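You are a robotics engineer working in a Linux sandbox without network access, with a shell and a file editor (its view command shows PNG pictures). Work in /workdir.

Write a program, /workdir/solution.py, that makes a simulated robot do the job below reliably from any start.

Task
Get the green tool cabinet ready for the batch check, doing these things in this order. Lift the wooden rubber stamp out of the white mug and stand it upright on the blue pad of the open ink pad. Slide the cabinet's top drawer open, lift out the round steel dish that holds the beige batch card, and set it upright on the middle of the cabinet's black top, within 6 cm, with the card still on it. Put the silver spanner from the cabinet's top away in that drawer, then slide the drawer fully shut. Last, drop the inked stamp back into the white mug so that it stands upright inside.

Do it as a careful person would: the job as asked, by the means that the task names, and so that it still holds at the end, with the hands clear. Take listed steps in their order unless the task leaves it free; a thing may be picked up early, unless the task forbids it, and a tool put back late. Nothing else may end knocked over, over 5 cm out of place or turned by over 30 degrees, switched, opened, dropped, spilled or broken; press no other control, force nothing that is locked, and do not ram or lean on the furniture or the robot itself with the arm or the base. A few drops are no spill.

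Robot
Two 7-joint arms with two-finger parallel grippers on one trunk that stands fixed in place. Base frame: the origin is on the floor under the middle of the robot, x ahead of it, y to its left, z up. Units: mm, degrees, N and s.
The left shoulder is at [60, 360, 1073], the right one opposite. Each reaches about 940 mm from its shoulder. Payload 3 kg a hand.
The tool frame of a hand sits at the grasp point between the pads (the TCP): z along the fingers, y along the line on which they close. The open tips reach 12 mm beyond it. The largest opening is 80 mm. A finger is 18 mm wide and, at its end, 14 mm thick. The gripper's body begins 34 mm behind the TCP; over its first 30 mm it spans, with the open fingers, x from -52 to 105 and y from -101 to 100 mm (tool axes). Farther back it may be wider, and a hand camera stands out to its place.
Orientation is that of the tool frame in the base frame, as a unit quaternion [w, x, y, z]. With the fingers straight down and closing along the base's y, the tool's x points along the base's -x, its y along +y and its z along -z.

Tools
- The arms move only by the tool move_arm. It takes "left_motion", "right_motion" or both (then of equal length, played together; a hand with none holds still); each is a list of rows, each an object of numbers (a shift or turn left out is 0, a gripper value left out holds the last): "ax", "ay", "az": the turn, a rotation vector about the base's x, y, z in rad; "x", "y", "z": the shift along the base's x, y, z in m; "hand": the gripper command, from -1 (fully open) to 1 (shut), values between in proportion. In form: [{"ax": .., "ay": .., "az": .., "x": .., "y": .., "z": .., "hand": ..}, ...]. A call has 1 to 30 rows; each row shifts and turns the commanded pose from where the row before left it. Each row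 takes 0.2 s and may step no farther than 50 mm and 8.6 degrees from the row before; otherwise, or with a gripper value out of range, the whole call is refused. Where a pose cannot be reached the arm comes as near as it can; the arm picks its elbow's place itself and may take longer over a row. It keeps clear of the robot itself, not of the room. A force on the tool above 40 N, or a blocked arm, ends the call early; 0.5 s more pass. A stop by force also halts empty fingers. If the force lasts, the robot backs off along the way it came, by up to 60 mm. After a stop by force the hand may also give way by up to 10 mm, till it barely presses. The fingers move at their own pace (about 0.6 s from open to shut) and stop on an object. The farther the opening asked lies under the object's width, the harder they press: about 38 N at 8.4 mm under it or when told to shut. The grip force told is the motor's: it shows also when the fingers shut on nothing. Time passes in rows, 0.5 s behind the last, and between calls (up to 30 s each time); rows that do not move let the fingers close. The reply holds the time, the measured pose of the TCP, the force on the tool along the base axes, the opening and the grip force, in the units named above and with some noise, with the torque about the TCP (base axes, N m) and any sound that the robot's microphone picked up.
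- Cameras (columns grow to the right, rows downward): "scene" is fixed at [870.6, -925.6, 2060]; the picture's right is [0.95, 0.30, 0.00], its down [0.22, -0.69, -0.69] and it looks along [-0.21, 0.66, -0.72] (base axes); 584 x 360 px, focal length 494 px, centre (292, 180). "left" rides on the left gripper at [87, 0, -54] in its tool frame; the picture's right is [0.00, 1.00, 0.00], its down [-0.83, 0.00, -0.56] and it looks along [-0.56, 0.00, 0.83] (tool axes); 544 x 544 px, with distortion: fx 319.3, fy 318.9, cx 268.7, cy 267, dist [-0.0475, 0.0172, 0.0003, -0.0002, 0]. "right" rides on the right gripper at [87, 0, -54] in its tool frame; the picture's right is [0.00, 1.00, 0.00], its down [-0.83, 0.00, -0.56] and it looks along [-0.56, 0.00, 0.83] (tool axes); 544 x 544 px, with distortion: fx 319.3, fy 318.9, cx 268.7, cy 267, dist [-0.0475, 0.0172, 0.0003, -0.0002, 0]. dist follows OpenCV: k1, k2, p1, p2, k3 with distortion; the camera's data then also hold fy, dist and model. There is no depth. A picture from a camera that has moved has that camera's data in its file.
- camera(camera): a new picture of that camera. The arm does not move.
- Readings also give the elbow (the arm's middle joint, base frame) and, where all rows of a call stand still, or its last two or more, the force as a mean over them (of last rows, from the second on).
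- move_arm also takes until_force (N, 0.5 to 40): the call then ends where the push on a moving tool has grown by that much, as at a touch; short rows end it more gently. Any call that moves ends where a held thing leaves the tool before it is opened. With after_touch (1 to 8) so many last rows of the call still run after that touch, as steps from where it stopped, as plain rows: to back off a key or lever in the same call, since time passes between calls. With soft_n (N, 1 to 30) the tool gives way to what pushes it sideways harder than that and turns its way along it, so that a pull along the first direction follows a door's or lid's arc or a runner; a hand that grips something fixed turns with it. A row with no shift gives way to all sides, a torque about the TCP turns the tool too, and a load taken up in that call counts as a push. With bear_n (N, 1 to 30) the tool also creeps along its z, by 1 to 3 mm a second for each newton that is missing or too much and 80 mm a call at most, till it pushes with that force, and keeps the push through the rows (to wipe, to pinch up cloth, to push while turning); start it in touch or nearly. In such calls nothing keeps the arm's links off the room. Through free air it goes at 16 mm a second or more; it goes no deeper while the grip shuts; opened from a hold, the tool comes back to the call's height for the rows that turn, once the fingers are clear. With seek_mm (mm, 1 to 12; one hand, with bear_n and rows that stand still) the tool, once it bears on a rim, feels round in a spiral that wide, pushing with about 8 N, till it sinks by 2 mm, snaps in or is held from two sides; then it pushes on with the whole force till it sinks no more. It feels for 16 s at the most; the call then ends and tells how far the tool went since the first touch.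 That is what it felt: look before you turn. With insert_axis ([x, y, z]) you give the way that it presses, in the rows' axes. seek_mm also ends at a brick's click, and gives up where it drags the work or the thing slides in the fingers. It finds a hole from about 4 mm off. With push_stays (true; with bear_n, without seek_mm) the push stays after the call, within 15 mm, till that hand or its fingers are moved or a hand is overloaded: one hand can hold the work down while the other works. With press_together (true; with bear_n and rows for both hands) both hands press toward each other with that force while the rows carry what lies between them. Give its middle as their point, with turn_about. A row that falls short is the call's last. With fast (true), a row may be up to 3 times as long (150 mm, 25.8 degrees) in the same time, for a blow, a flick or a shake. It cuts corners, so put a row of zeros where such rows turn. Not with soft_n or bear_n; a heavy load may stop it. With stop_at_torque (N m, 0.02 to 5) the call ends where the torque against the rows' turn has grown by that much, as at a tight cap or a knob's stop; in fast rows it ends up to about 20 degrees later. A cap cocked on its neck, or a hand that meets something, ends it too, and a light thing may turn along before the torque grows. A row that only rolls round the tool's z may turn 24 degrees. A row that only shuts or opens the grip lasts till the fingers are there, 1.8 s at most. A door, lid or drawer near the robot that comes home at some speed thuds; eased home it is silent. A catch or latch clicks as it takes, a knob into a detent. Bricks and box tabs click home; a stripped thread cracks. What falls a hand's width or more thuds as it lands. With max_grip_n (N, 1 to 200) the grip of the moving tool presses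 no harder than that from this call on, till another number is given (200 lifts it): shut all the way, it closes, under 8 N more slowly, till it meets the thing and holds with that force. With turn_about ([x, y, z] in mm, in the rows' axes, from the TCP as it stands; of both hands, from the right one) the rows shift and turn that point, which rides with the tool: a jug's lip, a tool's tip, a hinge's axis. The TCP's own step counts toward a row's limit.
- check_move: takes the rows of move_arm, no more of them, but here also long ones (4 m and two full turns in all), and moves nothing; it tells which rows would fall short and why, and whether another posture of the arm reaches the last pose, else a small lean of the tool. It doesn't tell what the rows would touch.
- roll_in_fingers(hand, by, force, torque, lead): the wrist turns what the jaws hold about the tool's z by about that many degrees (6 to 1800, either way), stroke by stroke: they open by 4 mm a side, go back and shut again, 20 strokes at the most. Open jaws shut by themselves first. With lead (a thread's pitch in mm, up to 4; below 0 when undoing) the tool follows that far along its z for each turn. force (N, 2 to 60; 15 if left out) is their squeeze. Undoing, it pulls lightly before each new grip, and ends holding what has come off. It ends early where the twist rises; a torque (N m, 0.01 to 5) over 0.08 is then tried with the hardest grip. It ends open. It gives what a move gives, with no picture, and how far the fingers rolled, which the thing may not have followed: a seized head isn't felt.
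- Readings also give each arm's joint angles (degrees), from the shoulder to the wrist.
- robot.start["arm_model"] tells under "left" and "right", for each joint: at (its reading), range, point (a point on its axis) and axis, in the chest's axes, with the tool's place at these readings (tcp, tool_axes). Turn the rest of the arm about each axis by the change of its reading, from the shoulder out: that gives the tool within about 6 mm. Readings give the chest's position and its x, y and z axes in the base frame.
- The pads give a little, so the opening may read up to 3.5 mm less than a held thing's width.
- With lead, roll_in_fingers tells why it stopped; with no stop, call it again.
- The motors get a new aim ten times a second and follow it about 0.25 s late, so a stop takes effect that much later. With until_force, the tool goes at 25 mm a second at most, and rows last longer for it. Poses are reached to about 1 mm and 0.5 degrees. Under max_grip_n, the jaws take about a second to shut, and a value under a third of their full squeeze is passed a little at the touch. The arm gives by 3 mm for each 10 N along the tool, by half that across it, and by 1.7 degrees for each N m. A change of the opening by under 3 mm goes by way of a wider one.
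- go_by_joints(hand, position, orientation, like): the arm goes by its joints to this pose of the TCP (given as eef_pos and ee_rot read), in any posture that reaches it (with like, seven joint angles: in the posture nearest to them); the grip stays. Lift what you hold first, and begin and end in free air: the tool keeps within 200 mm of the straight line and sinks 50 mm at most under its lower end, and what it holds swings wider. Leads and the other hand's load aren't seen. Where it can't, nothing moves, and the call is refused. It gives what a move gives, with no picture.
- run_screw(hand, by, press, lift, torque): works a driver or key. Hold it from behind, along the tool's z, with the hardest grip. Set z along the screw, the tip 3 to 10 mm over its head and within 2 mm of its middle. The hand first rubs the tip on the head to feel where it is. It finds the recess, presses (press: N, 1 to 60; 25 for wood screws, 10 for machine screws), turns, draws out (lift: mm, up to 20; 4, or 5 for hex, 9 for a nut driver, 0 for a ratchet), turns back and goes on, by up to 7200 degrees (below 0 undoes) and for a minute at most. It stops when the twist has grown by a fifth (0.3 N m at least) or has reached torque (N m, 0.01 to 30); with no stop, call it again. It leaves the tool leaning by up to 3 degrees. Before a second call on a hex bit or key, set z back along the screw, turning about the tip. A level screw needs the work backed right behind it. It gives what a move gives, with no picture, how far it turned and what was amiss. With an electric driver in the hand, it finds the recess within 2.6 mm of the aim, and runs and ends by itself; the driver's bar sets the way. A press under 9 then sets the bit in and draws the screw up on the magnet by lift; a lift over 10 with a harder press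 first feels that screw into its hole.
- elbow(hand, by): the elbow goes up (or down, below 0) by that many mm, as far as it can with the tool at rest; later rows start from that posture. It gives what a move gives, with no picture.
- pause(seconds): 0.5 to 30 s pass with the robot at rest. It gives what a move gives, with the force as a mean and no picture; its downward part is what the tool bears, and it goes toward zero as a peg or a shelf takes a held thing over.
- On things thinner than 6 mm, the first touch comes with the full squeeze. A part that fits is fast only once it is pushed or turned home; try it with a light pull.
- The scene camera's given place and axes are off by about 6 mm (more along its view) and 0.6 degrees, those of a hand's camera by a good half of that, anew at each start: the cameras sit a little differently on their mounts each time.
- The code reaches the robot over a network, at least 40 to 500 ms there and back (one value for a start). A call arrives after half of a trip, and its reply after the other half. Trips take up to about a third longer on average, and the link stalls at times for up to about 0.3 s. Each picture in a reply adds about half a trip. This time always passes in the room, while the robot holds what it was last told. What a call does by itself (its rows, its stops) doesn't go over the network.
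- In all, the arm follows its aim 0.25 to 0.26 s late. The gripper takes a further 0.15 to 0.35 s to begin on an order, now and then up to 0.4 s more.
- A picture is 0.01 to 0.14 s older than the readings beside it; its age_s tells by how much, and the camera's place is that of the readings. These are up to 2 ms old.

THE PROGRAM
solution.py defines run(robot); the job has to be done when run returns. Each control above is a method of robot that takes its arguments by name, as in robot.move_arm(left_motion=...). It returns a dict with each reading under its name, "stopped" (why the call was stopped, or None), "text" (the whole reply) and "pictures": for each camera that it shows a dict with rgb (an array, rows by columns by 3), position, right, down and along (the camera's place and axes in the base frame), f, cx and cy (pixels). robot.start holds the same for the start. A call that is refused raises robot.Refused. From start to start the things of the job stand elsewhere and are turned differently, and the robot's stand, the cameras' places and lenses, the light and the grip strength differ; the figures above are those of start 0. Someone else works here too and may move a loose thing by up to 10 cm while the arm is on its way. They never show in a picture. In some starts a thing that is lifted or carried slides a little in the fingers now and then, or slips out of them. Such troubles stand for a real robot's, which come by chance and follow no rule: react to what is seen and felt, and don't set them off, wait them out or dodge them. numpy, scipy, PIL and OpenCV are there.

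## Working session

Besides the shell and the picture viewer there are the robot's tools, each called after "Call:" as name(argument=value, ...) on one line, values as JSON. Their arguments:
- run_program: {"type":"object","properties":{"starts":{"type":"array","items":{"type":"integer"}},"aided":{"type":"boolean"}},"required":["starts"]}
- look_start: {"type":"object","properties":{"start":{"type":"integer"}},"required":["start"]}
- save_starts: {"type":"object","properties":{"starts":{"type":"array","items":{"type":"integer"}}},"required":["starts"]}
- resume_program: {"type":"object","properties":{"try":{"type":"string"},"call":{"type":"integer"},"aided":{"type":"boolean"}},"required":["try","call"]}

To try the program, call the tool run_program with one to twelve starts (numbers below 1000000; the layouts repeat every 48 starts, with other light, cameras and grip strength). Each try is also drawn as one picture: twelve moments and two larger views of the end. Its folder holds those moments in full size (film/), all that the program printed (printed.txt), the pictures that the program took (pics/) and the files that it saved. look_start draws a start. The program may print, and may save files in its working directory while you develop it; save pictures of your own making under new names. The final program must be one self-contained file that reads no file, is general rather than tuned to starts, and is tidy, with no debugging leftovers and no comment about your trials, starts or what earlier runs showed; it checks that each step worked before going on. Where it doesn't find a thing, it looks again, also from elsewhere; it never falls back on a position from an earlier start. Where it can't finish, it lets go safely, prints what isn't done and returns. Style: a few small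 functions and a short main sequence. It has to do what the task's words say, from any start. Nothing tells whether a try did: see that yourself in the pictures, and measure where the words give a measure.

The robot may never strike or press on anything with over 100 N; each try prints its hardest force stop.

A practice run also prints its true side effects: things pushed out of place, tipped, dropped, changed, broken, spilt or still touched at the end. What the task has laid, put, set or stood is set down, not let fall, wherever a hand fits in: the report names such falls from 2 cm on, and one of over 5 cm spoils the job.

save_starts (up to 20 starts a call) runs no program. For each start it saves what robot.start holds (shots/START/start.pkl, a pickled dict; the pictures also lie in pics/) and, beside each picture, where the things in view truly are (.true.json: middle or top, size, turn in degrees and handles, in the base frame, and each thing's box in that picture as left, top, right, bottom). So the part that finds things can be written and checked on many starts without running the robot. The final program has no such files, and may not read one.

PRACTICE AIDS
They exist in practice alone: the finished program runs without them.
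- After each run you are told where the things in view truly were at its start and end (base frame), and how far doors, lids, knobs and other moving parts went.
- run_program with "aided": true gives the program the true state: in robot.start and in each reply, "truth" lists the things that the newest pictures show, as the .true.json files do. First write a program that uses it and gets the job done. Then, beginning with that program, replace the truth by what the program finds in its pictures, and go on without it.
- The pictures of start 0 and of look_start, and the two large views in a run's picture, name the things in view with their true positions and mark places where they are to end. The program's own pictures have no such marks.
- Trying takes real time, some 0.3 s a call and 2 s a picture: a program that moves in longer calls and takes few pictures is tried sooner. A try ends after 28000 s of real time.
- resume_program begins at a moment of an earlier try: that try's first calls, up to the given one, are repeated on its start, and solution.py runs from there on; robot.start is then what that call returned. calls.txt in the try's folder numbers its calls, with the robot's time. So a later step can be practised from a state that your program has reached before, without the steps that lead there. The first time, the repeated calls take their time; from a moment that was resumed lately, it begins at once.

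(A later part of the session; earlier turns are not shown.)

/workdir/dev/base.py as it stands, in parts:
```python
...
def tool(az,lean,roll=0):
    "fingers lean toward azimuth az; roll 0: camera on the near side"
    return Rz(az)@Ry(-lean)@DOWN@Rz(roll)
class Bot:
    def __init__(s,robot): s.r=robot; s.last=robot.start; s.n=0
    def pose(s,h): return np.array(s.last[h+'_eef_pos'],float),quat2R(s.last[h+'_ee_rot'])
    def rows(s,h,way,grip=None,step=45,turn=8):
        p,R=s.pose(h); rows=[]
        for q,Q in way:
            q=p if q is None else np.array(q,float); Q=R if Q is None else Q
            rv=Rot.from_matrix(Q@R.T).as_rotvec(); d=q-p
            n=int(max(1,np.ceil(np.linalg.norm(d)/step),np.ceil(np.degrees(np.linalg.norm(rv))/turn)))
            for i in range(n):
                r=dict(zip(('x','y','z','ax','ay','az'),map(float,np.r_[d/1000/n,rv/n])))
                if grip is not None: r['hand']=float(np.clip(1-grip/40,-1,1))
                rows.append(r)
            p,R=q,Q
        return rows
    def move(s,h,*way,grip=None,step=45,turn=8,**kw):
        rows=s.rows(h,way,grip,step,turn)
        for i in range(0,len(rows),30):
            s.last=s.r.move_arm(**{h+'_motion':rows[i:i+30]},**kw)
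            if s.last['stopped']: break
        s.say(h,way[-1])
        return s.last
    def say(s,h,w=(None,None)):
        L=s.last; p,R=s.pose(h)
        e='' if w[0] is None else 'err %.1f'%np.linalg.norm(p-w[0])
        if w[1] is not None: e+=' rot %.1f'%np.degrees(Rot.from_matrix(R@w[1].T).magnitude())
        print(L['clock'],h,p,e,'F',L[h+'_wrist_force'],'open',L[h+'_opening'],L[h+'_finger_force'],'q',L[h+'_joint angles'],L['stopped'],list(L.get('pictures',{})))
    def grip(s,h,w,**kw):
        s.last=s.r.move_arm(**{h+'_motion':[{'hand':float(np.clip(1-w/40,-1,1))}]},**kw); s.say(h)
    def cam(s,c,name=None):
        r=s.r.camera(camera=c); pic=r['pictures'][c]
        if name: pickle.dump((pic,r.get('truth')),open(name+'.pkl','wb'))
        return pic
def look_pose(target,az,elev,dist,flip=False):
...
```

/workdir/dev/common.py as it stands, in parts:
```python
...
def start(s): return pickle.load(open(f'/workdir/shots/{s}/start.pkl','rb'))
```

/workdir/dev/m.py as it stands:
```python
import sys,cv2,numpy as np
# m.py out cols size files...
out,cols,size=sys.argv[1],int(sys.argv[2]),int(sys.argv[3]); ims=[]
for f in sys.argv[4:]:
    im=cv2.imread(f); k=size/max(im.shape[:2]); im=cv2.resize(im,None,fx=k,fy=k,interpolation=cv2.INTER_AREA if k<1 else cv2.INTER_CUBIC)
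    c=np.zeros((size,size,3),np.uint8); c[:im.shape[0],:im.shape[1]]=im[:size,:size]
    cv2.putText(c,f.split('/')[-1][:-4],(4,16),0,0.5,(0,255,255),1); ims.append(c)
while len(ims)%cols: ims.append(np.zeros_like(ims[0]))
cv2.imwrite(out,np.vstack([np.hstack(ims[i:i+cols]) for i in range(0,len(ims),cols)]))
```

View /workdir/dev/v.png

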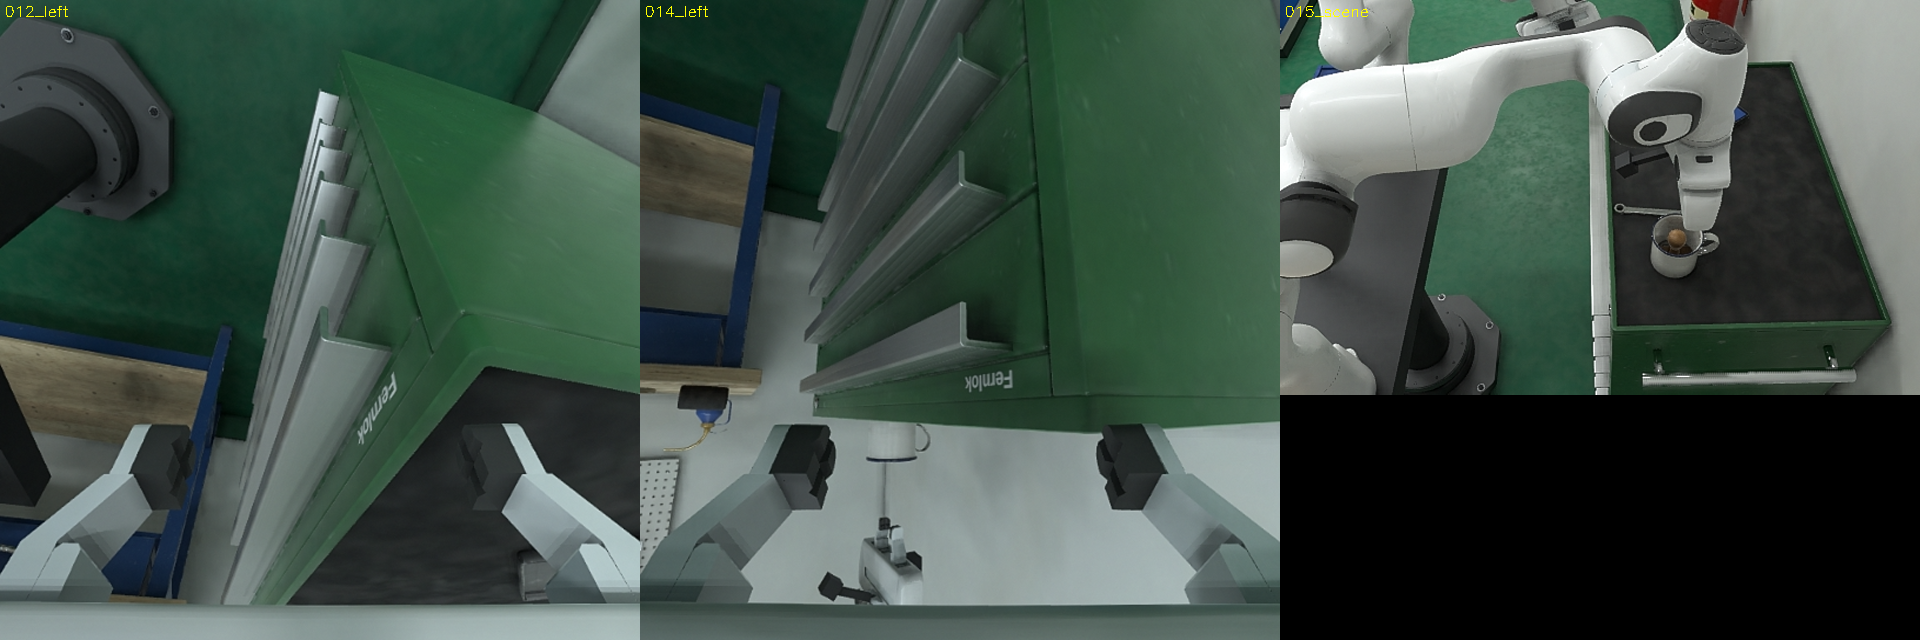

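```bash
cd /workdir; cat >> dev/base.py <<'E'
def Kd(pic):
    K=np.array([[pic['f'],0,pic['cx']],[0,pic.get('fy',pic['f']),pic['cy']],[0,0,1.]]); return K,np.array(pic.get('dist',np.zeros(5)),float)
def axes(pic): return np.array([pic['right'],pic['down'],pic['along']],float)
def rays(pic,px):
    K,d=Kd(pic); n=cv2.undistortPoints(np.array(px,float).reshape(-1,1,2),K,d).reshape(-1,2)
    v=np.c_[n,np.ones(len(n))]@axes(pic); return v/np.linalg.norm(v,axis=1)[:,None]
def onplane(pic,px,z):
    v=rays(pic,px); o=np.array(pic['position']); return o+v*((z-o[2])/v[:,2])[:,None]
def project(pic,P):
    K,d=Kd(pic); c=(np.array(P,float).reshape(-1,3)-pic['position'])@axes(pic).T
    return cv2.projectPoints(c,np.zeros(3),np.zeros(3),K,d)[0].reshape(-1,2)
def tri(obs):
    A=np.zeros((3,3));b=np.zeros(3)
    for pic,px in obs:
        v=rays(pic,[px])[0]; M=np.eye(3)-np.outer(v,v); A+=M; b+=M@np.array(pic['position'])
    P=np.linalg.solve(A,b); return P,[np.round(project(p,P)[0]-x,1) for p,x in obs]
E
cat > dev/crop.py <<'E'
import sys,cv2,numpy as np
# crop.py out k  file x0 y0 x1 y1 ...
out,k=sys.argv[1],int(sys.argv[2]); a=sys.argv[3:]; ims=[]
for i in range(0,len(a),5):
    x0,y0,x1,y1=map(int,a[i+1:i+5]); im=cv2.imread(a[i])[y0:y1,x0:x1]
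    im=cv2.resize(im,None,fx=k,fy=k,interpolation=cv2.INTER_CUBIC)
    for x in range((x0//20+1)*20,x1,20): cv2.line(im,(int((x-x0+.5)*k),0),(int((x-x0+.5)*k),8),(0,255,255)); cv2.putText(im,str(x),(int((x-x0)*k)-10,20),0,.4,(0,255,255))
    for y in range((y0//20+1)*20,y1,20): cv2.line(im,(0,int((y-y0+.5)*k)),(8,int((y-y0+.5)*k)),(0,255,255)); cv2.putText(im,str(y),(10,int((y-y0)*k)+6),0,.4,(0,255,255))
    ims.append(im)
H=max(i.shape[0] for i in ims)
cv2.imwrite(out,np.hstack([np.pad(i,((0,H-i.shape[0]),(0,4),(0,0))) for i in ims]))
E
python3 dev/crop.py dev/v.png 4 runs/004_start4/pics/012_left.png 255 190 425 340 runs/004_start4/pics/014_left.png 255 120 425 375
```

```text
(no output)
```

View /workdir/dev/v.png

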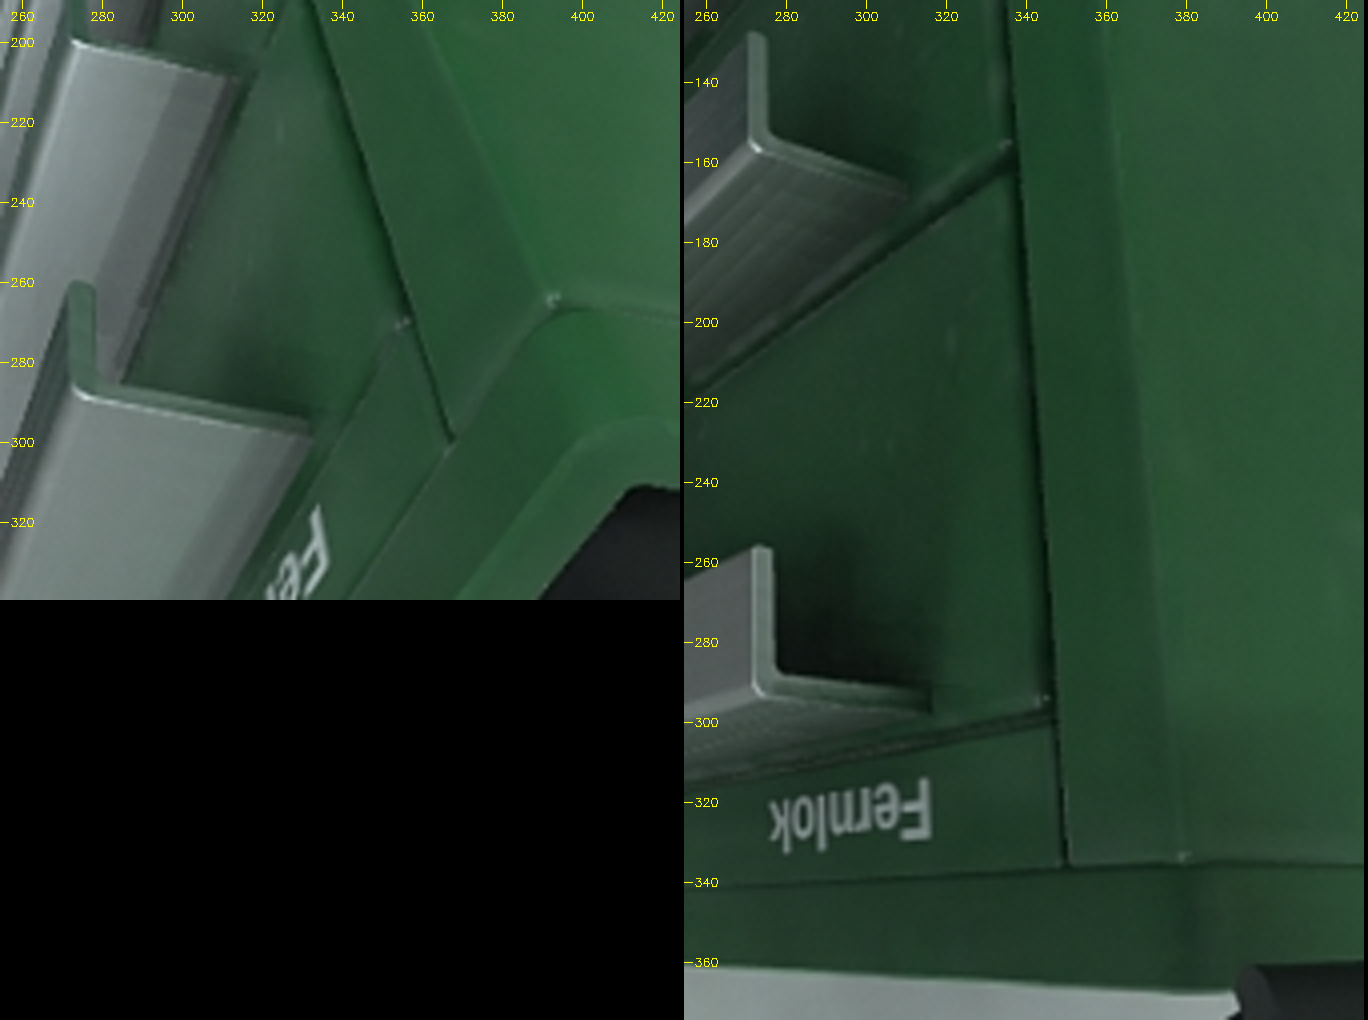

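```bash
cd /workdir/dev; python3 -c "
from base import *
np.set_printoptions(precision=1,suppress=True)
a=pickle.load(open('../runs/004_start4/a3.pkl','rb'))[0];b=pickle.load(open('../runs/004_start4/a4.pkl','rb'))[0]
for n,x,y in [('lip bottom outer',(271.5,260),(271.5,256)),('lip bottom inner',(277.5,260.5),(276,256)),('corner outer',(274,288),(271.5,293)),('corner inner',(279,284.5),(277,287)),('root top',(331.5,298),(316.5,297.5)),('root bot',(331.5,294),(316.5,293)),('2nd corner',(273,199),(271,156)),('2nd root',(310,208),(310,169)),('drawer top corner',(355.5,270),(344,294.5)),('body corner',(392.5,264.5),(379,333.5))]:
    print(n,*tri([(a,x),(b,y)]))
print(onplane(a,[(414,311)],960))
"
```

```text
lip bottom outer [558.6 291.1 905.9] [array([ 0.7, -0.3]), array([-0.7,  0.2])]
lip bottom inner [561.9 291.  905.3] [array([ 0.5, -0.2]), array([-0.5,  0.1])]
corner outer [559.3 290.8 927.9] [array([-0.3,  0.2]), array([ 0.3, -0.1])]
corner inner [562.4 290.8 924.2] [array([ 0.7, -0.3]), array([-0.6,  0.2])]
root top [589.7 292.7 928.5] [array([ 1.1, -0.5]), array([-1. ,  0.2])]
root bot [590.1 292.7 925.6] [array([ 0.8, -0.4]), array([-0.7,  0.2])]
2nd corner [559.2 291.5 837.2] [array([-0.4,  0.2]), array([ 0.5, -0.1])]
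2nd root [587.5 293.8 839.6] [array([ 1.4, -0.8]), array([-1.6,  0.4])]
drawer top corner [592.9 313.9 929.6] [array([ 0.9, -0.4]), array([-0.8,  0.1])]
body corner [592.  337.1 952.7] [array([ 1.7, -0.8]), array([-1.4,  0.1])]
[[606.3 322.6 960. ]]
```

```bash
cd /workdir; cat > dev/ex2.py <<'E'
def run(robot):
    b=Bot(robot)
    T={t['name']:t for t in robot.start['truth']}
    hd=np.array(T['top tool cabinet drawer']['handles'][0]); u=-np.array(T['top tool cabinet drawer']['axis']); u/=np.linalg.norm(u); v=np.cross([0,0,1],u)
    az=np.degrees(np.arctan2(u[1],u[0]))
    b.move('left',([400,500,1350],tool(0,0)))
    for roll in (90,-90):
      for dv in (-100,0,100):
        R=tool(az,90,roll); g=hd+v*dv+u*2
        way=[(g-u*80+[0,0,200],tool(az,45,roll)),(g-u*80,R),(g,R),(g-u*150,R),(g-u*250,R),(g-u*300,R)]
        r=robot.check_move(right_motion=b.rows('right',way,step=1000,turn=170))
        print(roll,dv,{k:x for k,x in r.items() if k!='text'},r['text'])
    roll=-90
    R=tool(az,90,roll); g=hd+u*2
    b.move('right',(g-u*80+[0,0,200],tool(az,45,roll)),(g-u*80,R),grip=50)
    b.cam('right','a0')
    b.move('right',(g,R),until_force=5)
    b.grip('right',0)
    b.cam('right','a1')
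    for i in range(5):
        b.move('right',(g-u*50*(i+1),R),step=15)
    b.cam('right','a2')
    b.move('left',(hd-u*150+[0,130,330],tool(0,0)))
    b.cam('left','a3')
    b.cam('scene','a5')
E
cat dev/base.py dev/ex2.py > solution.py
```

```text
(no output)
```

Call:
run_program(starts=[4], aided=true)

```text
start 4: the program ran to its end; ended at 24 s after 21 calls; force stops 1, the hardest at 43 N; side effects: cabinet drawer6 is still touched; picture: runs/005_start4/film.png
truly, at the start (base frame, mm): rubber stamp middle [703.0, -200.0, 1003.0], turned 0.0 degrees; ink pad top [846.0, 178.0, 974.0], turned 126.0 degrees; top tool cabinet drawer middle [719.0, 0.0, 872.0], slid to 0.0 (shut 0.0, open 375.0); tool cabinet top top [818.0, 0.0, 960.0], turned -90.0 degrees; spanner middle [687.0, -97.0, 964.0], turned -6.0 degrees; enamel mug middle [718.0, -200.0, 1000.0], turned 0.0 degrees
truly, at the end (base frame, mm): rubber stamp middle [703.0, -200.0, 1003.0], turned 0.0 degrees; ink pad top [846.0, 178.0, 974.0], turned 126.0 degrees; top tool cabinet drawer middle [469.0, 0.0, 872.0], slid to 249.7 (shut 0.0, open 375.0); steel parts dish middle [473.0, 124.0, 870.0], turned -92.0 degrees; tool cabinet top top [818.0, 0.0, 960.0], turned -90.0 degrees; spanner middle [687.0, -97.0, 964.0], turned -6.0 degrees; top tool cabinet drawer inside top [559.0, 0.0, 852.0], turned -90.0 degrees; enamel mug middle [718.0, -200.0, 1000.0], turned 0.0 degrees; batch card middle [473.0, 124.0, 866.0], turned -92.0 degrees
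truly, parts that move: top tool cabinet drawer slides from 0 (shut) to 375 (open) mm: 0 at the start, 0 to 249.7 on the way, 249.7 at the end; second tool cabinet drawer slides from 0 (shut) to 375 (open) mm: 0 at the start, 0 to 0 on the way, 0 at the end; third tool cabinet drawer slides from 0 (shut) to 375 (open) mm: 0 at the start, 0 to 0 on the way, 0 at the end; fourth tool cabinet drawer slides from 0 (shut) to 375 (open) mm: 0 at the start, 0 to 0 on the way, 0 at the end
]]}], 'pictures': {}} every row is in reach
-90 100 {'stopped': None, 'every row is in reach': '', 'truth': [{'name': 'rubber stamp', 'centre': [703.0, -200.0, 1003.0], 'size': [62.0, 32.0, 78.0], 'yaw': 0.0, 'tilt': 0, 'foot_top_z': [964.0, 1042.0], 'handles': [[703.0, -200.0, 1025.0]]}, {'name': 'ink pad', 'top': [846.0, 178.0, 974.0], 'size': [96.0, 58.0], 'yaw': 126.0}, {'name': 'top tool cabinet drawer', 'centre': [719.0, 0.0, 872.0], 'handles': [[556.0, 0.0, 912.0]], 'moves': 'slides', 'axis': [-1.0, 0.0, 0.0], 'now': 0.0, 'shut_open': [0.0, 375.0]}, {'name': 'tool cabinet top', 'top': [818.0, 0.0, 960.0], 'size': [656.0, 436.0], 'yaw': -90.0}, {'name': 'spanner', 'centre': [687.0, -97.0, 964.0], 'size': [174.0, 30.0, 9.0], 'yaw': -6.0, 'tilt': 1, 'foot_top_z': [958.0, 969.0], 'handles': [[688.0, -98.0, 964.0]]}, {'name': 'enamel mug', 'centre': [718.0, -200.0, 1000.0], 'size': [118.0, 86.0, 80.0], 'yaw': 0.0, 'tilt': 0, 'foot_top_z': [960.0, 1040.0], 'handles': [[775.0, -200.0, 1011.0]]}], 'pictures': {}} every row is in reach
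7.7 right [477.8  -0.  912.1] err 0.2 rot 0.3 F [0.8, -0.5, 0.1] open 50.1 0.0 q [20.3, 27.2, 36.5, 140.8, -129.2, 92.2, 67.0] None []
11.8 right [ 5.580e+02 -2.000e-01  9.122e+02] err 0.3 rot 0.2 F [-0.4, 0.1, 0.2] open 50.1 0.0 q [17.6, 30.9, 31.0, 131.7, -137.0, 85.3, 64.7] None []
13.7 right [5.581e+02 3.000e-01 9.160e+02]  F [-2.1, -2.1, 10.3] open 23.8 26.1 q [17.8, 30.7, 31.1, 131.6, -136.4, 85.8, 64.3] None []
15.1 right [5.113e+02 2.000e-01 9.160e+02] err 5.2 rot 0.4 F [3.8, 0.7, 17.3] open 23.9 26.4 q [19.8, 28.0, 33.6, 137.2, -132.1, 89.3, 66.0] None []
16.5 right [4.588e+02 2.000e-01 9.160e+02] err 4.1 rot 0.5 F [3.1, -3.1, 28.4] open 23.9 26.0 q [22.5, 25.7, 36.8, 142.4, -126.4, 93.4, 68.0] None []
18.0 right [419.3   0.  916. ] err 12.0 rot 0.2 F [-1.5, -1.8, 1.1] open 23.9 25.7 q [23.7, 24.9, 40.8, 145.7, -121.7, 96.5, 69.1] stopped in row 4 (right hand): the force on the tool passed its limit at 43 N (the readings are from after the stop); the commanded pose is now the measured one []
19.5 right [3.61e+02 2.00e-01 9.16e+02] err 5.0 rot 0.5 F [4.0, -0.6, 12.3] open 23.9 25.4 q [28.0, 24.5, 45.2, 148.8, -113.5, 101.5, 71.3] None []
20.9 right [3.085e+02 2.000e-01 9.159e+02] err 3.9 rot 0.5 F [4.7, -1.5, 24.6] open 23.9 25.2 q [31.3, 25.9, 50.2, 150.1, -106.0, 106.7, 73.1] None []
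23.4 left [ 405.5  128.7 1240.8] err 1.8 rot 0.3 F [0.3, 0.6, 1.2] open 79.9 0.0 q [11.8, -26.8, 17.0, 119.4, 7.4, 86.5, 26.7] None []
```

```bash
cd /workdir; python3 dev/m.py dev/v.png 3 600 runs/005_start4/pics/0[0-9][1-9]*.png runs/005_start4/pics/0[1-9]0*.png; python3 -c "
import pickle
for t in pickle.load(open('runs/005_start4/a3.pkl','rb'))[1]: print(t)"; grep -o "^-\?90 -\?[0-9]* \|} [a-z].*" runs/005_start4/printed.txt | cut -c1-400
```

```text
{'name': 'rubber stamp', 'centre': [703.0, -200.0, 1003.0], 'size': [62.0, 32.0, 78.0], 'yaw': 0.0, 'tilt': 0, 'foot_top_z': [964.0, 1042.0], 'handles': [[703.0, -200.0, 1025.0]]}
{'name': 'ink pad', 'top': [846.0, 178.0, 974.0], 'size': [96.0, 58.0], 'yaw': 126.0}
{'name': 'top tool cabinet drawer', 'centre': [469.0, 0.0, 872.0], 'handles': [[306.0, 0.0, 912.0]], 'moves': 'slides', 'axis': [-1.0, 0.0, 0.0], 'now': 249.7, 'shut_open': [0.0, 375.0]}
{'name': 'steel parts dish', 'centre': [473.0, 124.0, 870.0], 'size': [110.0, 107.0, 35.0], 'yaw': -92.0, 'tilt': 0, 'foot_top_z': [852.0, 887.0]}
{'name': 'tool cabinet top', 'top': [818.0, 0.0, 960.0], 'size': [656.0, 436.0], 'yaw': -90.0}
{'name': 'spanner', 'centre': [687.0, -97.0, 964.0], 'size': [174.0, 30.0, 9.0], 'yaw': -6.0, 'tilt': 1, 'foot_top_z': [958.0, 969.0], 'handles': [[688.0, -98.0, 964.0]]}
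{'name': 'top tool cabinet drawer inside', 'top': [559.0, 0.0, 852.0], 'size': [600.0, 402.0], 'yaw': -90.0}
{'name': 'enamel mug', 'centre': [718.0, -200.0, 1000.0], 'size': [118.0, 86.0, 80.0], 'yaw': 0.0, 'tilt': 0, 'foot_top_z': [960.0, 1040.0], 'handles': [[775.0, -200.0, 1011.0]]}
{'name': 'batch card', 'centre': [473.0, 124.0, 866.0], 'size': [127.0, 76.0, 1.0], 'yaw': -92.0, 'tilt': 0, 'foot_top_z': [866.0, 866.0]}
{'name': 'second tool cabinet drawer', 'centre': [719.0, 0.0, 779.0], 'handles': [[556.0, 0.0, 819.0]], 'moves': 'slides', 'axis': [-1.0, 0.0, 0.0], 'now': 0.0, 'shut_open': [0.0, 375.0]}
90 -100 
} right hand would fall short: row 2, 3, 4, 5, 6 (row 2: joint 6, 7 at its end (1 is at the shoulder); short by 85.0 mm and 19.0 degrees; another posture of the arm reaches the last pose)
90 0 
} right hand would fall short: row 5, 6 (row 5: the arm would meet the robot's body; short by 97.0 mm and 0.0 degrees; another posture of the arm reaches the last pose)
90 100 
} right hand would fall short: row 2, 3, 4, 5, 6 (row 2: the arm would meet the robot's body; short by 107.0 mm and 24.0 degrees; another posture of the arm reaches the last pose)
-90 -100 
} every row is in reach
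-90 0 
} every row is in reach
-90 100 
} every row is in reach
```

View /workdir/dev/v.png

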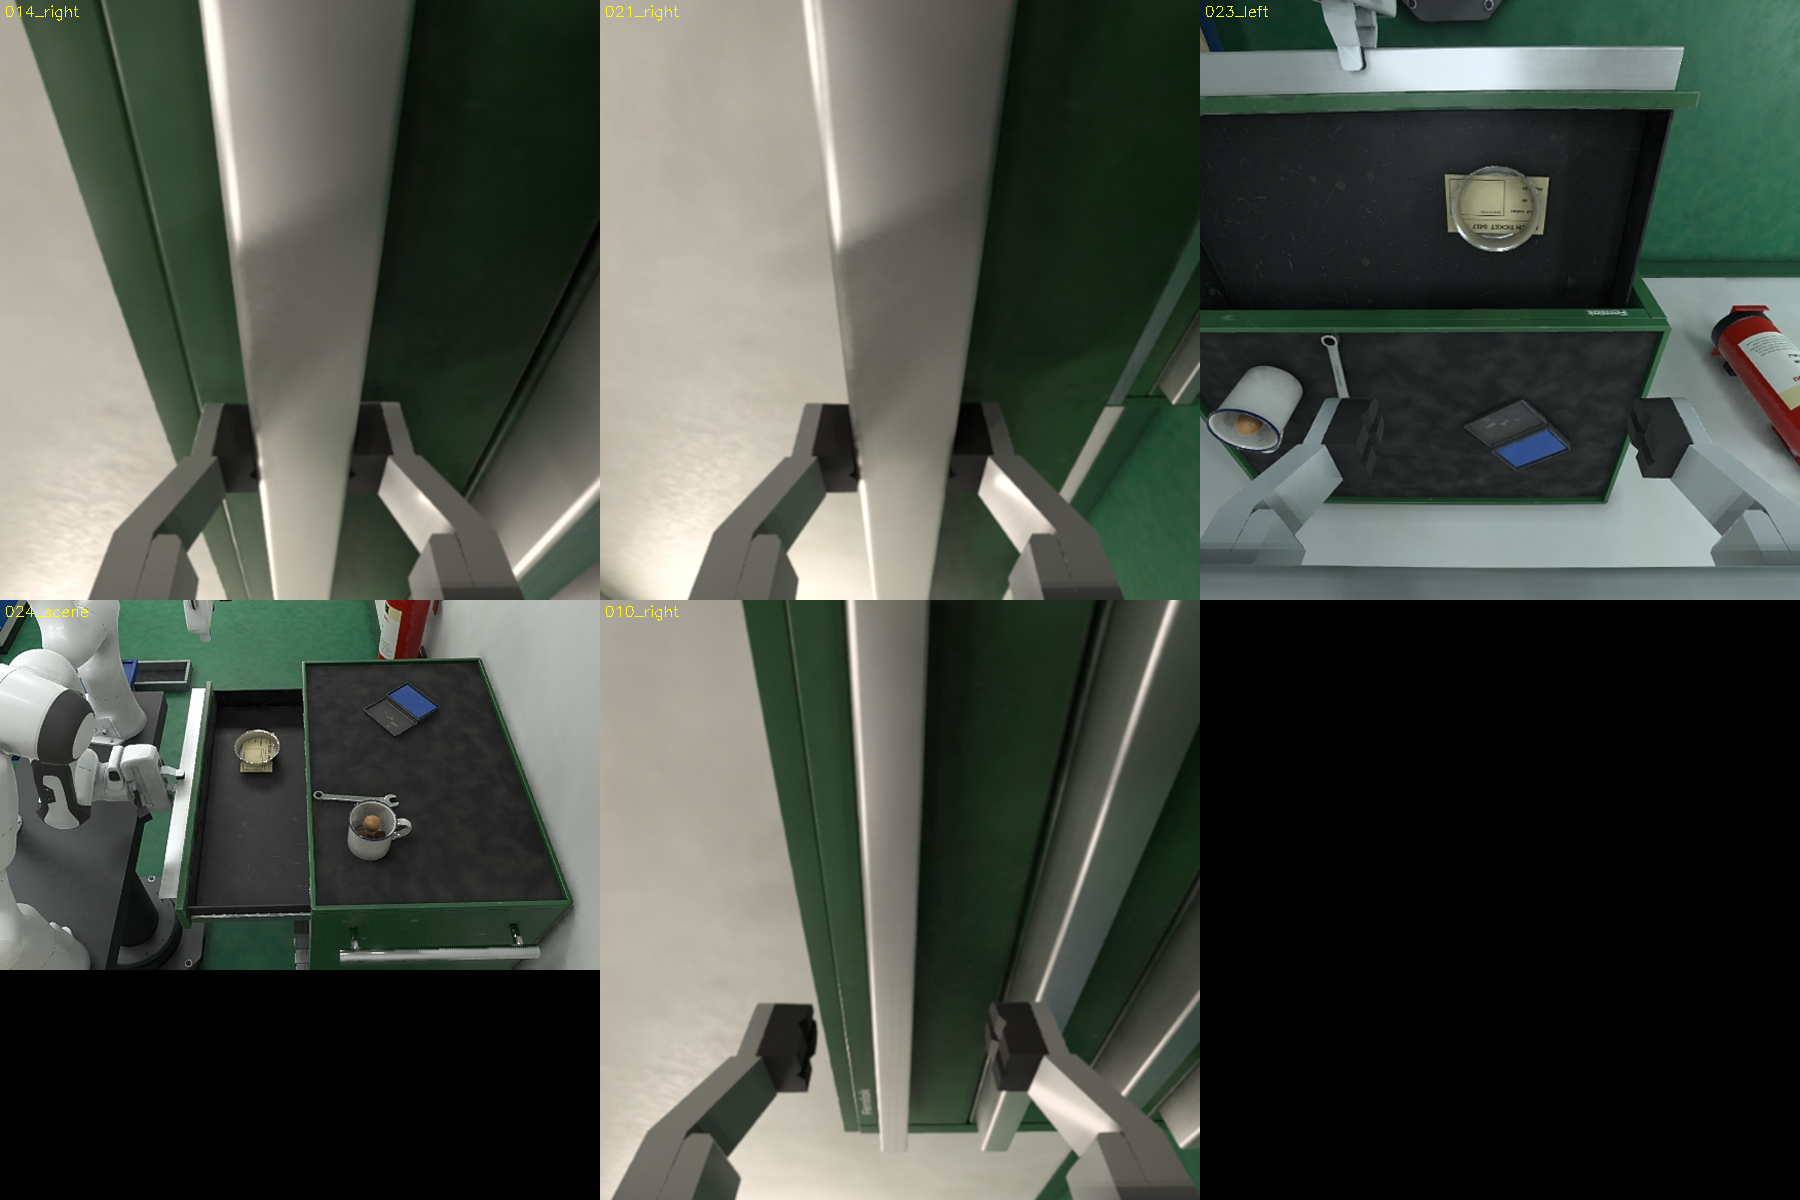

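```bash
cd /workdir; python3 dev/crop.py dev/v.png 6 runs/005_start4/pics/023_left.png 205 135 335 240 runs/005_start4/pics/024_scene.png 205 105 295 185
```

```text
(no output)
```

View /workdir/dev/v.png

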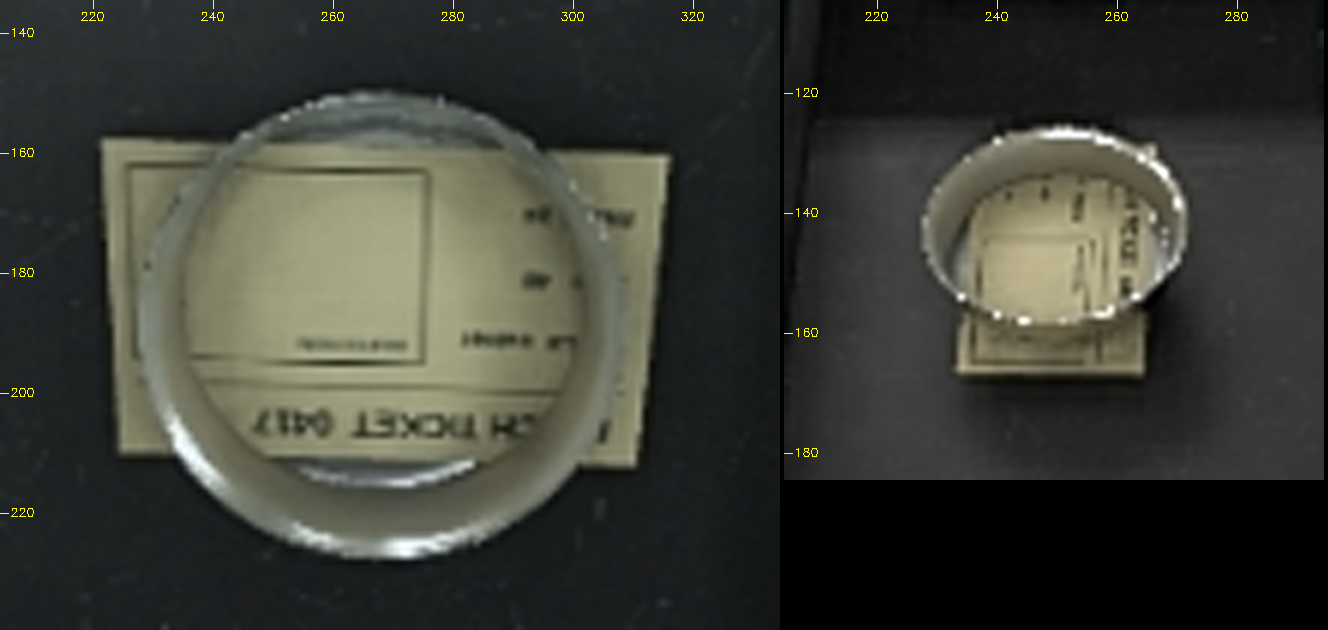

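```bash
cd /workdir; python3 - <<'E'
s=open('dev/base.py').read()
s=s.replace("def __init__(s,robot): s.r=robot; s.last=robot.start; s.n=0","def __init__(s,robot): s.r=robot; s.last=robot.start; s.cmd={h:s.pose(h) for h in ('left','right')}; np.set_printoptions(precision=1,suppress=True)")
s=s.replace("        p,R=s.pose(h); rows=[]","        p,R=s.cmd[h]; rows=[]")
s=s.replace("            p,R=q,Q\n        return rows","            p,R=q,Q\n        s.end=p,R\n        return rows")
s=s.replace("        s.say(h,way[-1])","        s.cmd[h]=s.pose(h) if s.last['stopped'] else s.end\n        s.say(h,way[-1])")
open('dev/base.py','w').write(s)
E
cat > dev/ex3.py <<'E'
def extra(r):
    print('   >>',[l for l in r['text'].split('\n') if not l.startswith(('left_','right_','chest','clock'))], [k for k in r if not k.startswith(('left_','right_','chest','clock'))])
def run(robot):
    b=Bot(robot)
    T={t['name']:t for t in robot.start['truth']}
    st=np.array(T['rubber stamp']['handles'][0])
    P=np.array([520,-30,1180.])
    b.move('left',([400,400,1300],tool(0,0)))
    b.move('right',(P,tool(-90,0)),grip=40)
    p,R=look_pose(P+[0,0,40],-90,0,260); print(p)
    # view along the tool x
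    b.move('right',(P,tool(90,0)),grip=40)
    b.move('left',(p+[0,100,50],tool(-45,30)),(p,R))
    b.cam('left','a0')
    b.move('right',(P,tool(0,0)))
    b.cam('left','a1')
    b.move('right',(st+[0,0,100],tool(0,0)),grip=40)
    r=b.move('right',(st+[0,0,30],None))
    r=b.move('right',(st+[0,0,2],None),until_force=4); extra(r)
    b.cam('right','a2')
    b.grip('right',0); extra(b.last)
    b.cam('right','a3')
    r=b.move('right',(st+[0,0,110],None),step=20); extra(r)
    b.last=robot.pause(seconds=1); b.say('right'); extra(b.last)
    b.move('right',(P+[0,0,50],tool(0,0)))
    b.cam('left','a4'); b.cam('right','a5')
    b.move('right',(P+[0,0,50],tool(90,0)))
    b.cam('left','a6')
    b.move('left',([400,400,1300],tool(0,0)))
    b.move('right',([700,-200,1200],tool(0,0)))
    b.move('right',([700,-200,1200],tool(0,30,-90)),([800,-360,1200],tool(0,30,-180)))
    for x in (900,920,930,940,950,970):
        r=b.move('right',([x,-360,1200],None)); extra(r)
    r=b.move('right',([800,-360,1200],None)); extra(r)
    r=b.move('right',([700,-200,1200],tool(0,30,-90)),(st+[0,0,110],tool(0,0)));
    r=b.move('right',(st+[0,0,-5],None),until_force=3); extra(r)
    b.grip('right',40)
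    r=b.move('right',(st+[0,0,110],None),step=20)
E
cat dev/base.py dev/ex3.py > solution.py
```

```text
(no output)
```

Call:
run_program(starts=[4], aided=true)

```text
start 4: the program ran to its end; ended at 63 s after 34 calls; force stops 0; side effects: stamp on the floor; picture: runs/006_start4/film.png
truly, at the start (base frame, mm): rubber stamp middle [703.0, -200.0, 1003.0], turned 0.0 degrees; ink pad top [846.0, 178.0, 974.0], turned 126.0 degrees; top tool cabinet drawer middle [719.0, 0.0, 872.0], slid to 0.0 (shut 0.0, open 375.0); tool cabinet top top [818.0, 0.0, 960.0], turned -90.0 degrees; spanner middle [687.0, -97.0, 964.0], turned -6.0 degrees; enamel mug middle [718.0, -200.0, 1000.0], turned 0.0 degrees
truly, at the end (base frame, mm): rubber stamp middle [140.0, -498.0, 16.0], turned -154.0 degrees; top tool cabinet drawer middle [719.0, 0.0, 872.0], slid to -0.0 (shut 0.0, open 375.0); tool cabinet top top [818.0, 0.0, 960.0], turned -90.0 degrees; spanner middle [687.0, -97.0, 964.0], turned -6.0 degrees; enamel mug middle [718.0, -200.0, 1000.0], turned 0.0 degrees; second tool cabinet drawer middle [719.0, 0.0, 779.0], slid to 0.0 (shut 0.0, open 375.0); ink pad middle [817.0, 157.0, 968.0], turned 126.0 degrees
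truly, parts that move: top tool cabinet drawer slides from 0 (shut) to 375 (open) mm: 0 at the start, 0 to 0 on the way, -0 at the end; second tool cabinet drawer slides from 0 (shut) to 375 (open) mm: 0 at the start, 0 to 0 on the way, 0 at the end; third tool cabinet drawer slides from 0 (shut) to 375 (open) mm: 0 at the start, 0 to 0 on the way, 0 at the end
pproached as far as the arm can', "right joints allow a turn about the tool's z of", 'truth', 'pictures']
49.6 right [ 909.6 -360.2 1199.1] err 40.4 F [-0.6, -0.5, -0.1] open 29.6 23.6 q [-164.8, -61.2, 117.6, 26.8, 57.9, 74.3, -189.2] None []
   >> ['right hand out of reach, approached as far as the arm can: row 1 (row 1: joint 1 at its end (1 is at the shoulder); short by 10.0 mm and 0.0 degrees)', "right joints allow a turn about the tool's z of: [310.0, -10.0]"] ['stopped', 'text', 'right hand out of reach, approached as far as the arm can', "right joints allow a turn about the tool's z of", 'truth', 'pictures']
50.4 right [ 910.7 -360.2 1199. ] err 59.3 F [0.0, 0.6, -0.9] open 29.6 23.6 q [-164.0, -60.9, 117.3, 28.3, 58.1, 73.5, -189.8] None []
   >> ['right hand out of reach, approached as far as the arm can: row 1 (row 1: joint 1 at its end (1 is at the shoulder); short by 19.0 mm and 0.0 degrees)', "right joints allow a turn about the tool's z of: [310.0, -10.0]"] ['stopped', 'text', 'right hand out of reach, approached as far as the arm can', "right joints allow a turn about the tool's z of", 'truth', 'pictures']
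52.2 right [ 741.7 -359.8 1198.3] err 58.3 F [1.0, -0.2, -0.5] open 29.6 23.8 q [-106.7, -35.1, 90.2, 101.0, 49.9, 53.0, -208.6] None []
   >> ["right joints allow a turn about the tool's z of: [330.0, -20.0]"] ['stopped', 'text', "right joints allow a turn about the tool's z of", 'truth', 'pictures']
57.5 right [ 643.7 -199.2 1134.3] err 59.3 rot 0.6 F [0.7, 0.0, -0.2] open 29.6 23.7 q [-100.7, -62.1, 77.0, 93.5, 60.6, 100.3, -20.0] None []
59.7 right [ 642.7 -199.6 1104.5] err 103.8 F [-0.4, 1.2, -0.1] open 29.6 24.6 q [-99.3, -63.3, 78.8, 97.3, 61.6, 97.1, -20.9] stopped in row 1 (right hand): the force on the tool changed by as much as was asked; the commanded pose now lies on the row's line, as far along as the tool got []
   >> ["right joints allow a turn about the tool's z of: [140.0, -210.0]", "stopped in row 1 (right hand): the force on the tool changed by as much as was asked; the commanded pose now lies on the row's line, as far along as the tool got"] ['stopped', 'text', "right joints allow a turn about the tool's z of", 'stopped in row 1 (right hand)', 'truth', 'pictures']
61.2 right [ 642.7 -199.7 1104.5]  F [-0.8, 0.2, -0.7] open 40.3 0.0 q [-99.3, -63.3, 78.8, 97.3, 61.6, 97.1, -20.9] None []
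62.6 right [ 703.7 -200.4 1135.3] err 0.9 F [0.1, 0.5, 0.0] open 40.3 0.0 q [-113.8, -60.3, 85.0, 77.9, 61.1, 100.8, -15.7] None []
```

```bash
cd /workdir; cut -c1-230 runs/006_start4/printed.txt | grep -v "joints allow" | head -36; python3 dev/m.py dev/v.png 3 544 $(ls runs/006_start4/pics/*.png | grep -v 000_ | sed -n '1,2p;4,7p')
```

```text
1.8 left [ 399.2  400.3 1300.5] err 1.0 rot 0.3 F [-0.2, 0.0, -0.7] open 79.9 0.0 q [5.8, -36.1, -8.1, 118.4, -4.6, 97.4, -1.4] None []
6.1 right [ 519.5  -30.5 1179.8] err 0.7 rot 0.2 F [-0.8, -0.4, 0.4] open 40.1 0.0 q [-71.2, -51.1, 74.6, 98.0, 48.9, 96.7, 93.0] None []
[ 520.   136.5 1261.6]
11.2 right [ 519.5  -30.1 1179.3] err 0.9 rot 0.4 F [0.2, -0.1, 0.3] open 40.1 0.1 q [-60.0, -11.8, 89.5, 101.6, 11.8, 78.8, -63.2] None []
14.6 left [ 519.3  137.1 1263. ] err 1.7 rot 0.4 F [0.8, 0.5, -0.2] open 79.9 0.0 q [51.5, -22.8, -35.0, 122.9, 45.1, 64.3, -89.4] None []
17.7 right [ 519.6  -31.  1179.7] err 1.1 rot 0.3 F [-0.1, -0.4, 0.0] open 40.1 0.0 q [-64.9, -33.9, 81.2, 100.3, 33.5, 86.1, 12.1] None []
19.6 right [ 701.3 -199.4 1124.8] err 1.8 rot 0.4 F [-0.1, 0.4, 0.5] open 40.1 0.0 q [-114.4, -39.5, 106.9, 83.1, 37.8, 84.8, -7.3] None []
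20.6 right [ 702.1 -199.9 1054.3] err 1.1 F [-0.6, 0.0, 0.3] open 40.1 0.1 q [-113.1, -42.6, 108.9, 90.6, 41.2, 76.8, -9.7] None []
22.6 right [ 702.8 -199.8 1028.3] err 1.3 F [-0.1, 0.2, 0.5] open 39.3 0.0 q [-113.3, -44.0, 110.1, 92.5, 42.7, 74.2, -10.6] stopped in row 1 (right hand): the force on the tool changed by as much as was asked; the commanded pose 
24.3 right [ 702.8 -199.8 1028.3]  F [-0.1, 0.0, -0.1] open 29.6 23.9 q [-113.3, -44.0, 110.1, 92.6, 42.7, 74.2, -10.5] None []
26.1 right [ 702.7 -200.6 1135.2] err 0.7 F [-0.3, 0.0, -1.0] open 29.6 24.5 q [-114.7, -39.9, 106.0, 81.5, 38.2, 86.3, -7.3] None []
27.7 right [ 702.7 -200.7 1134.8]  F [-0.2, -0.1, -1.0] open 29.6 24.5 q [-114.7, -39.9, 106.0, 81.6, 38.2, 86.3, -7.3] None []
   >> [] ['stopped', 'text', 'truth', 'pictures']
29.6 right [ 519.5  -31.3 1229.9] err 1.4 rot 0.4 F [-0.1, 0.8, -0.3] open 29.6 23.9 q [-67.4, -31.4, 81.3, 92.2, 31.1, 92.8, 14.4] None []
32.9 right [ 520.   -30.9 1229.8] err 0.9 rot 0.5 F [1.3, 0.0, -0.5] open 29.6 23.9 q [-63.7, -10.5, 92.6, 93.6, 10.3, 86.0, -61.4] None []
36.2 left [ 398.1  400.7 1302.3] err 3.1 rot 0.2 F [0.5, 0.9, -0.4] open 79.9 0.1 q [4.6, -36.2, -7.2, 118.3, -4.2, 97.6, -1.8] None []
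39.4 right [ 699.1 -200.7 1199.6] err 1.2 rot 0.2 F [-0.1, 0.6, -0.6] open 29.6 23.5 q [-117.8, -39.8, 103.5, 71.5, 38.7, 95.7, -5.7] None []
44.8 right [ 798.6 -361.  1199.9] err 1.7 rot 0.5 F [0.5, -0.8, -0.3] open 29.6 24.0 q [-137.6, -23.6, 128.4, 87.9, 26.1, 48.3, -193.9] None []
46.0 right [ 898.8 -360.2 1200.7] err 1.4 F [-0.4, -0.2, -0.6] open 29.6 23.5 q [-161.0, -49.4, 136.4, 44.1, 37.3, 65.2, -190.8] None []
47.1 right [ 908.5 -360.2 1200.7] err 11.5 F [0.2, 0.3, -0.7] open 29.6 23.8 q [-164.4, -60.9, 117.4, 27.5, 58.0, 74.5, -189.5] None []
47.9 right [ 909.3 -360.5 1199.9] err 20.7 F [-0.2, -0.7, -2.0] open 29.6 23.9 q [-164.8, -61.1, 117.6, 26.8, 57.9, 74.4, -189.2] None []
48.6 right [ 909.6 -360.3 1199.1] err 30.4 F [-0.6, -0.1, -1.0] open 29.6 24.2 q [-164.8, -61.2, 117.6, 26.8, 57.9, 74.3, -189.2] None []
49.6 right [ 909.6 -360.2 1199.1] err 40.4 F [-0.6, -0.5, -0.1] open 29.6 23.6 q [-164.8, -61.2, 117.6, 26.8, 57.9, 74.3, -189.2] None []
50.4 right [ 910.7 -360.2 1199. ] err 59.3 F [0.0, 0.6, -0.9] open 29.6 23.6 q [-164.0, -60.9, 117.3, 28.3, 58.1, 73.5, -189.8] None []
52.2 right [ 741.7 -359.8 1198.3] err 58.3 F [1.0, -0.2, -0.5] open 29.6 23.8 q [-106.7, -35.1, 90.2, 101.0, 49.9, 53.0, -208.6] None []
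57.5 right [ 643.7 -199.2 1134.3] err 59.3 rot 0.6 F [0.7, 0.0, -0.2] open 29.6 23.7 q [-100.7, -62.1, 77.0, 93.5, 60.6, 100.3, -20.0] None []
59.7 right [ 642.7 -199.6 1104.5] err 103.8 F [-0.4, 1.2, -0.1] open 29.6 24.6 q [-99.3, -63.3, 78.8, 97.3, 61.6, 97.1, -20.9] stopped in row 1 (right hand): the force on the tool changed by as much as was asked; the commanded pos
61.2 right [ 642.7 -199.7 1104.5]  F [-0.8, 0.2, -0.7] open 40.3 0.0 q [-99.3, -63.3, 78.8, 97.3, 61.6, 97.1, -20.9] None []
62.6 right [ 703.7 -200.4 1135.3] err 0.9 F [0.1, 0.5, 0.0] open 40.3 0.0 q [-113.8, -60.3, 85.0, 77.9, 61.1, 100.8, -15.7] None []
```

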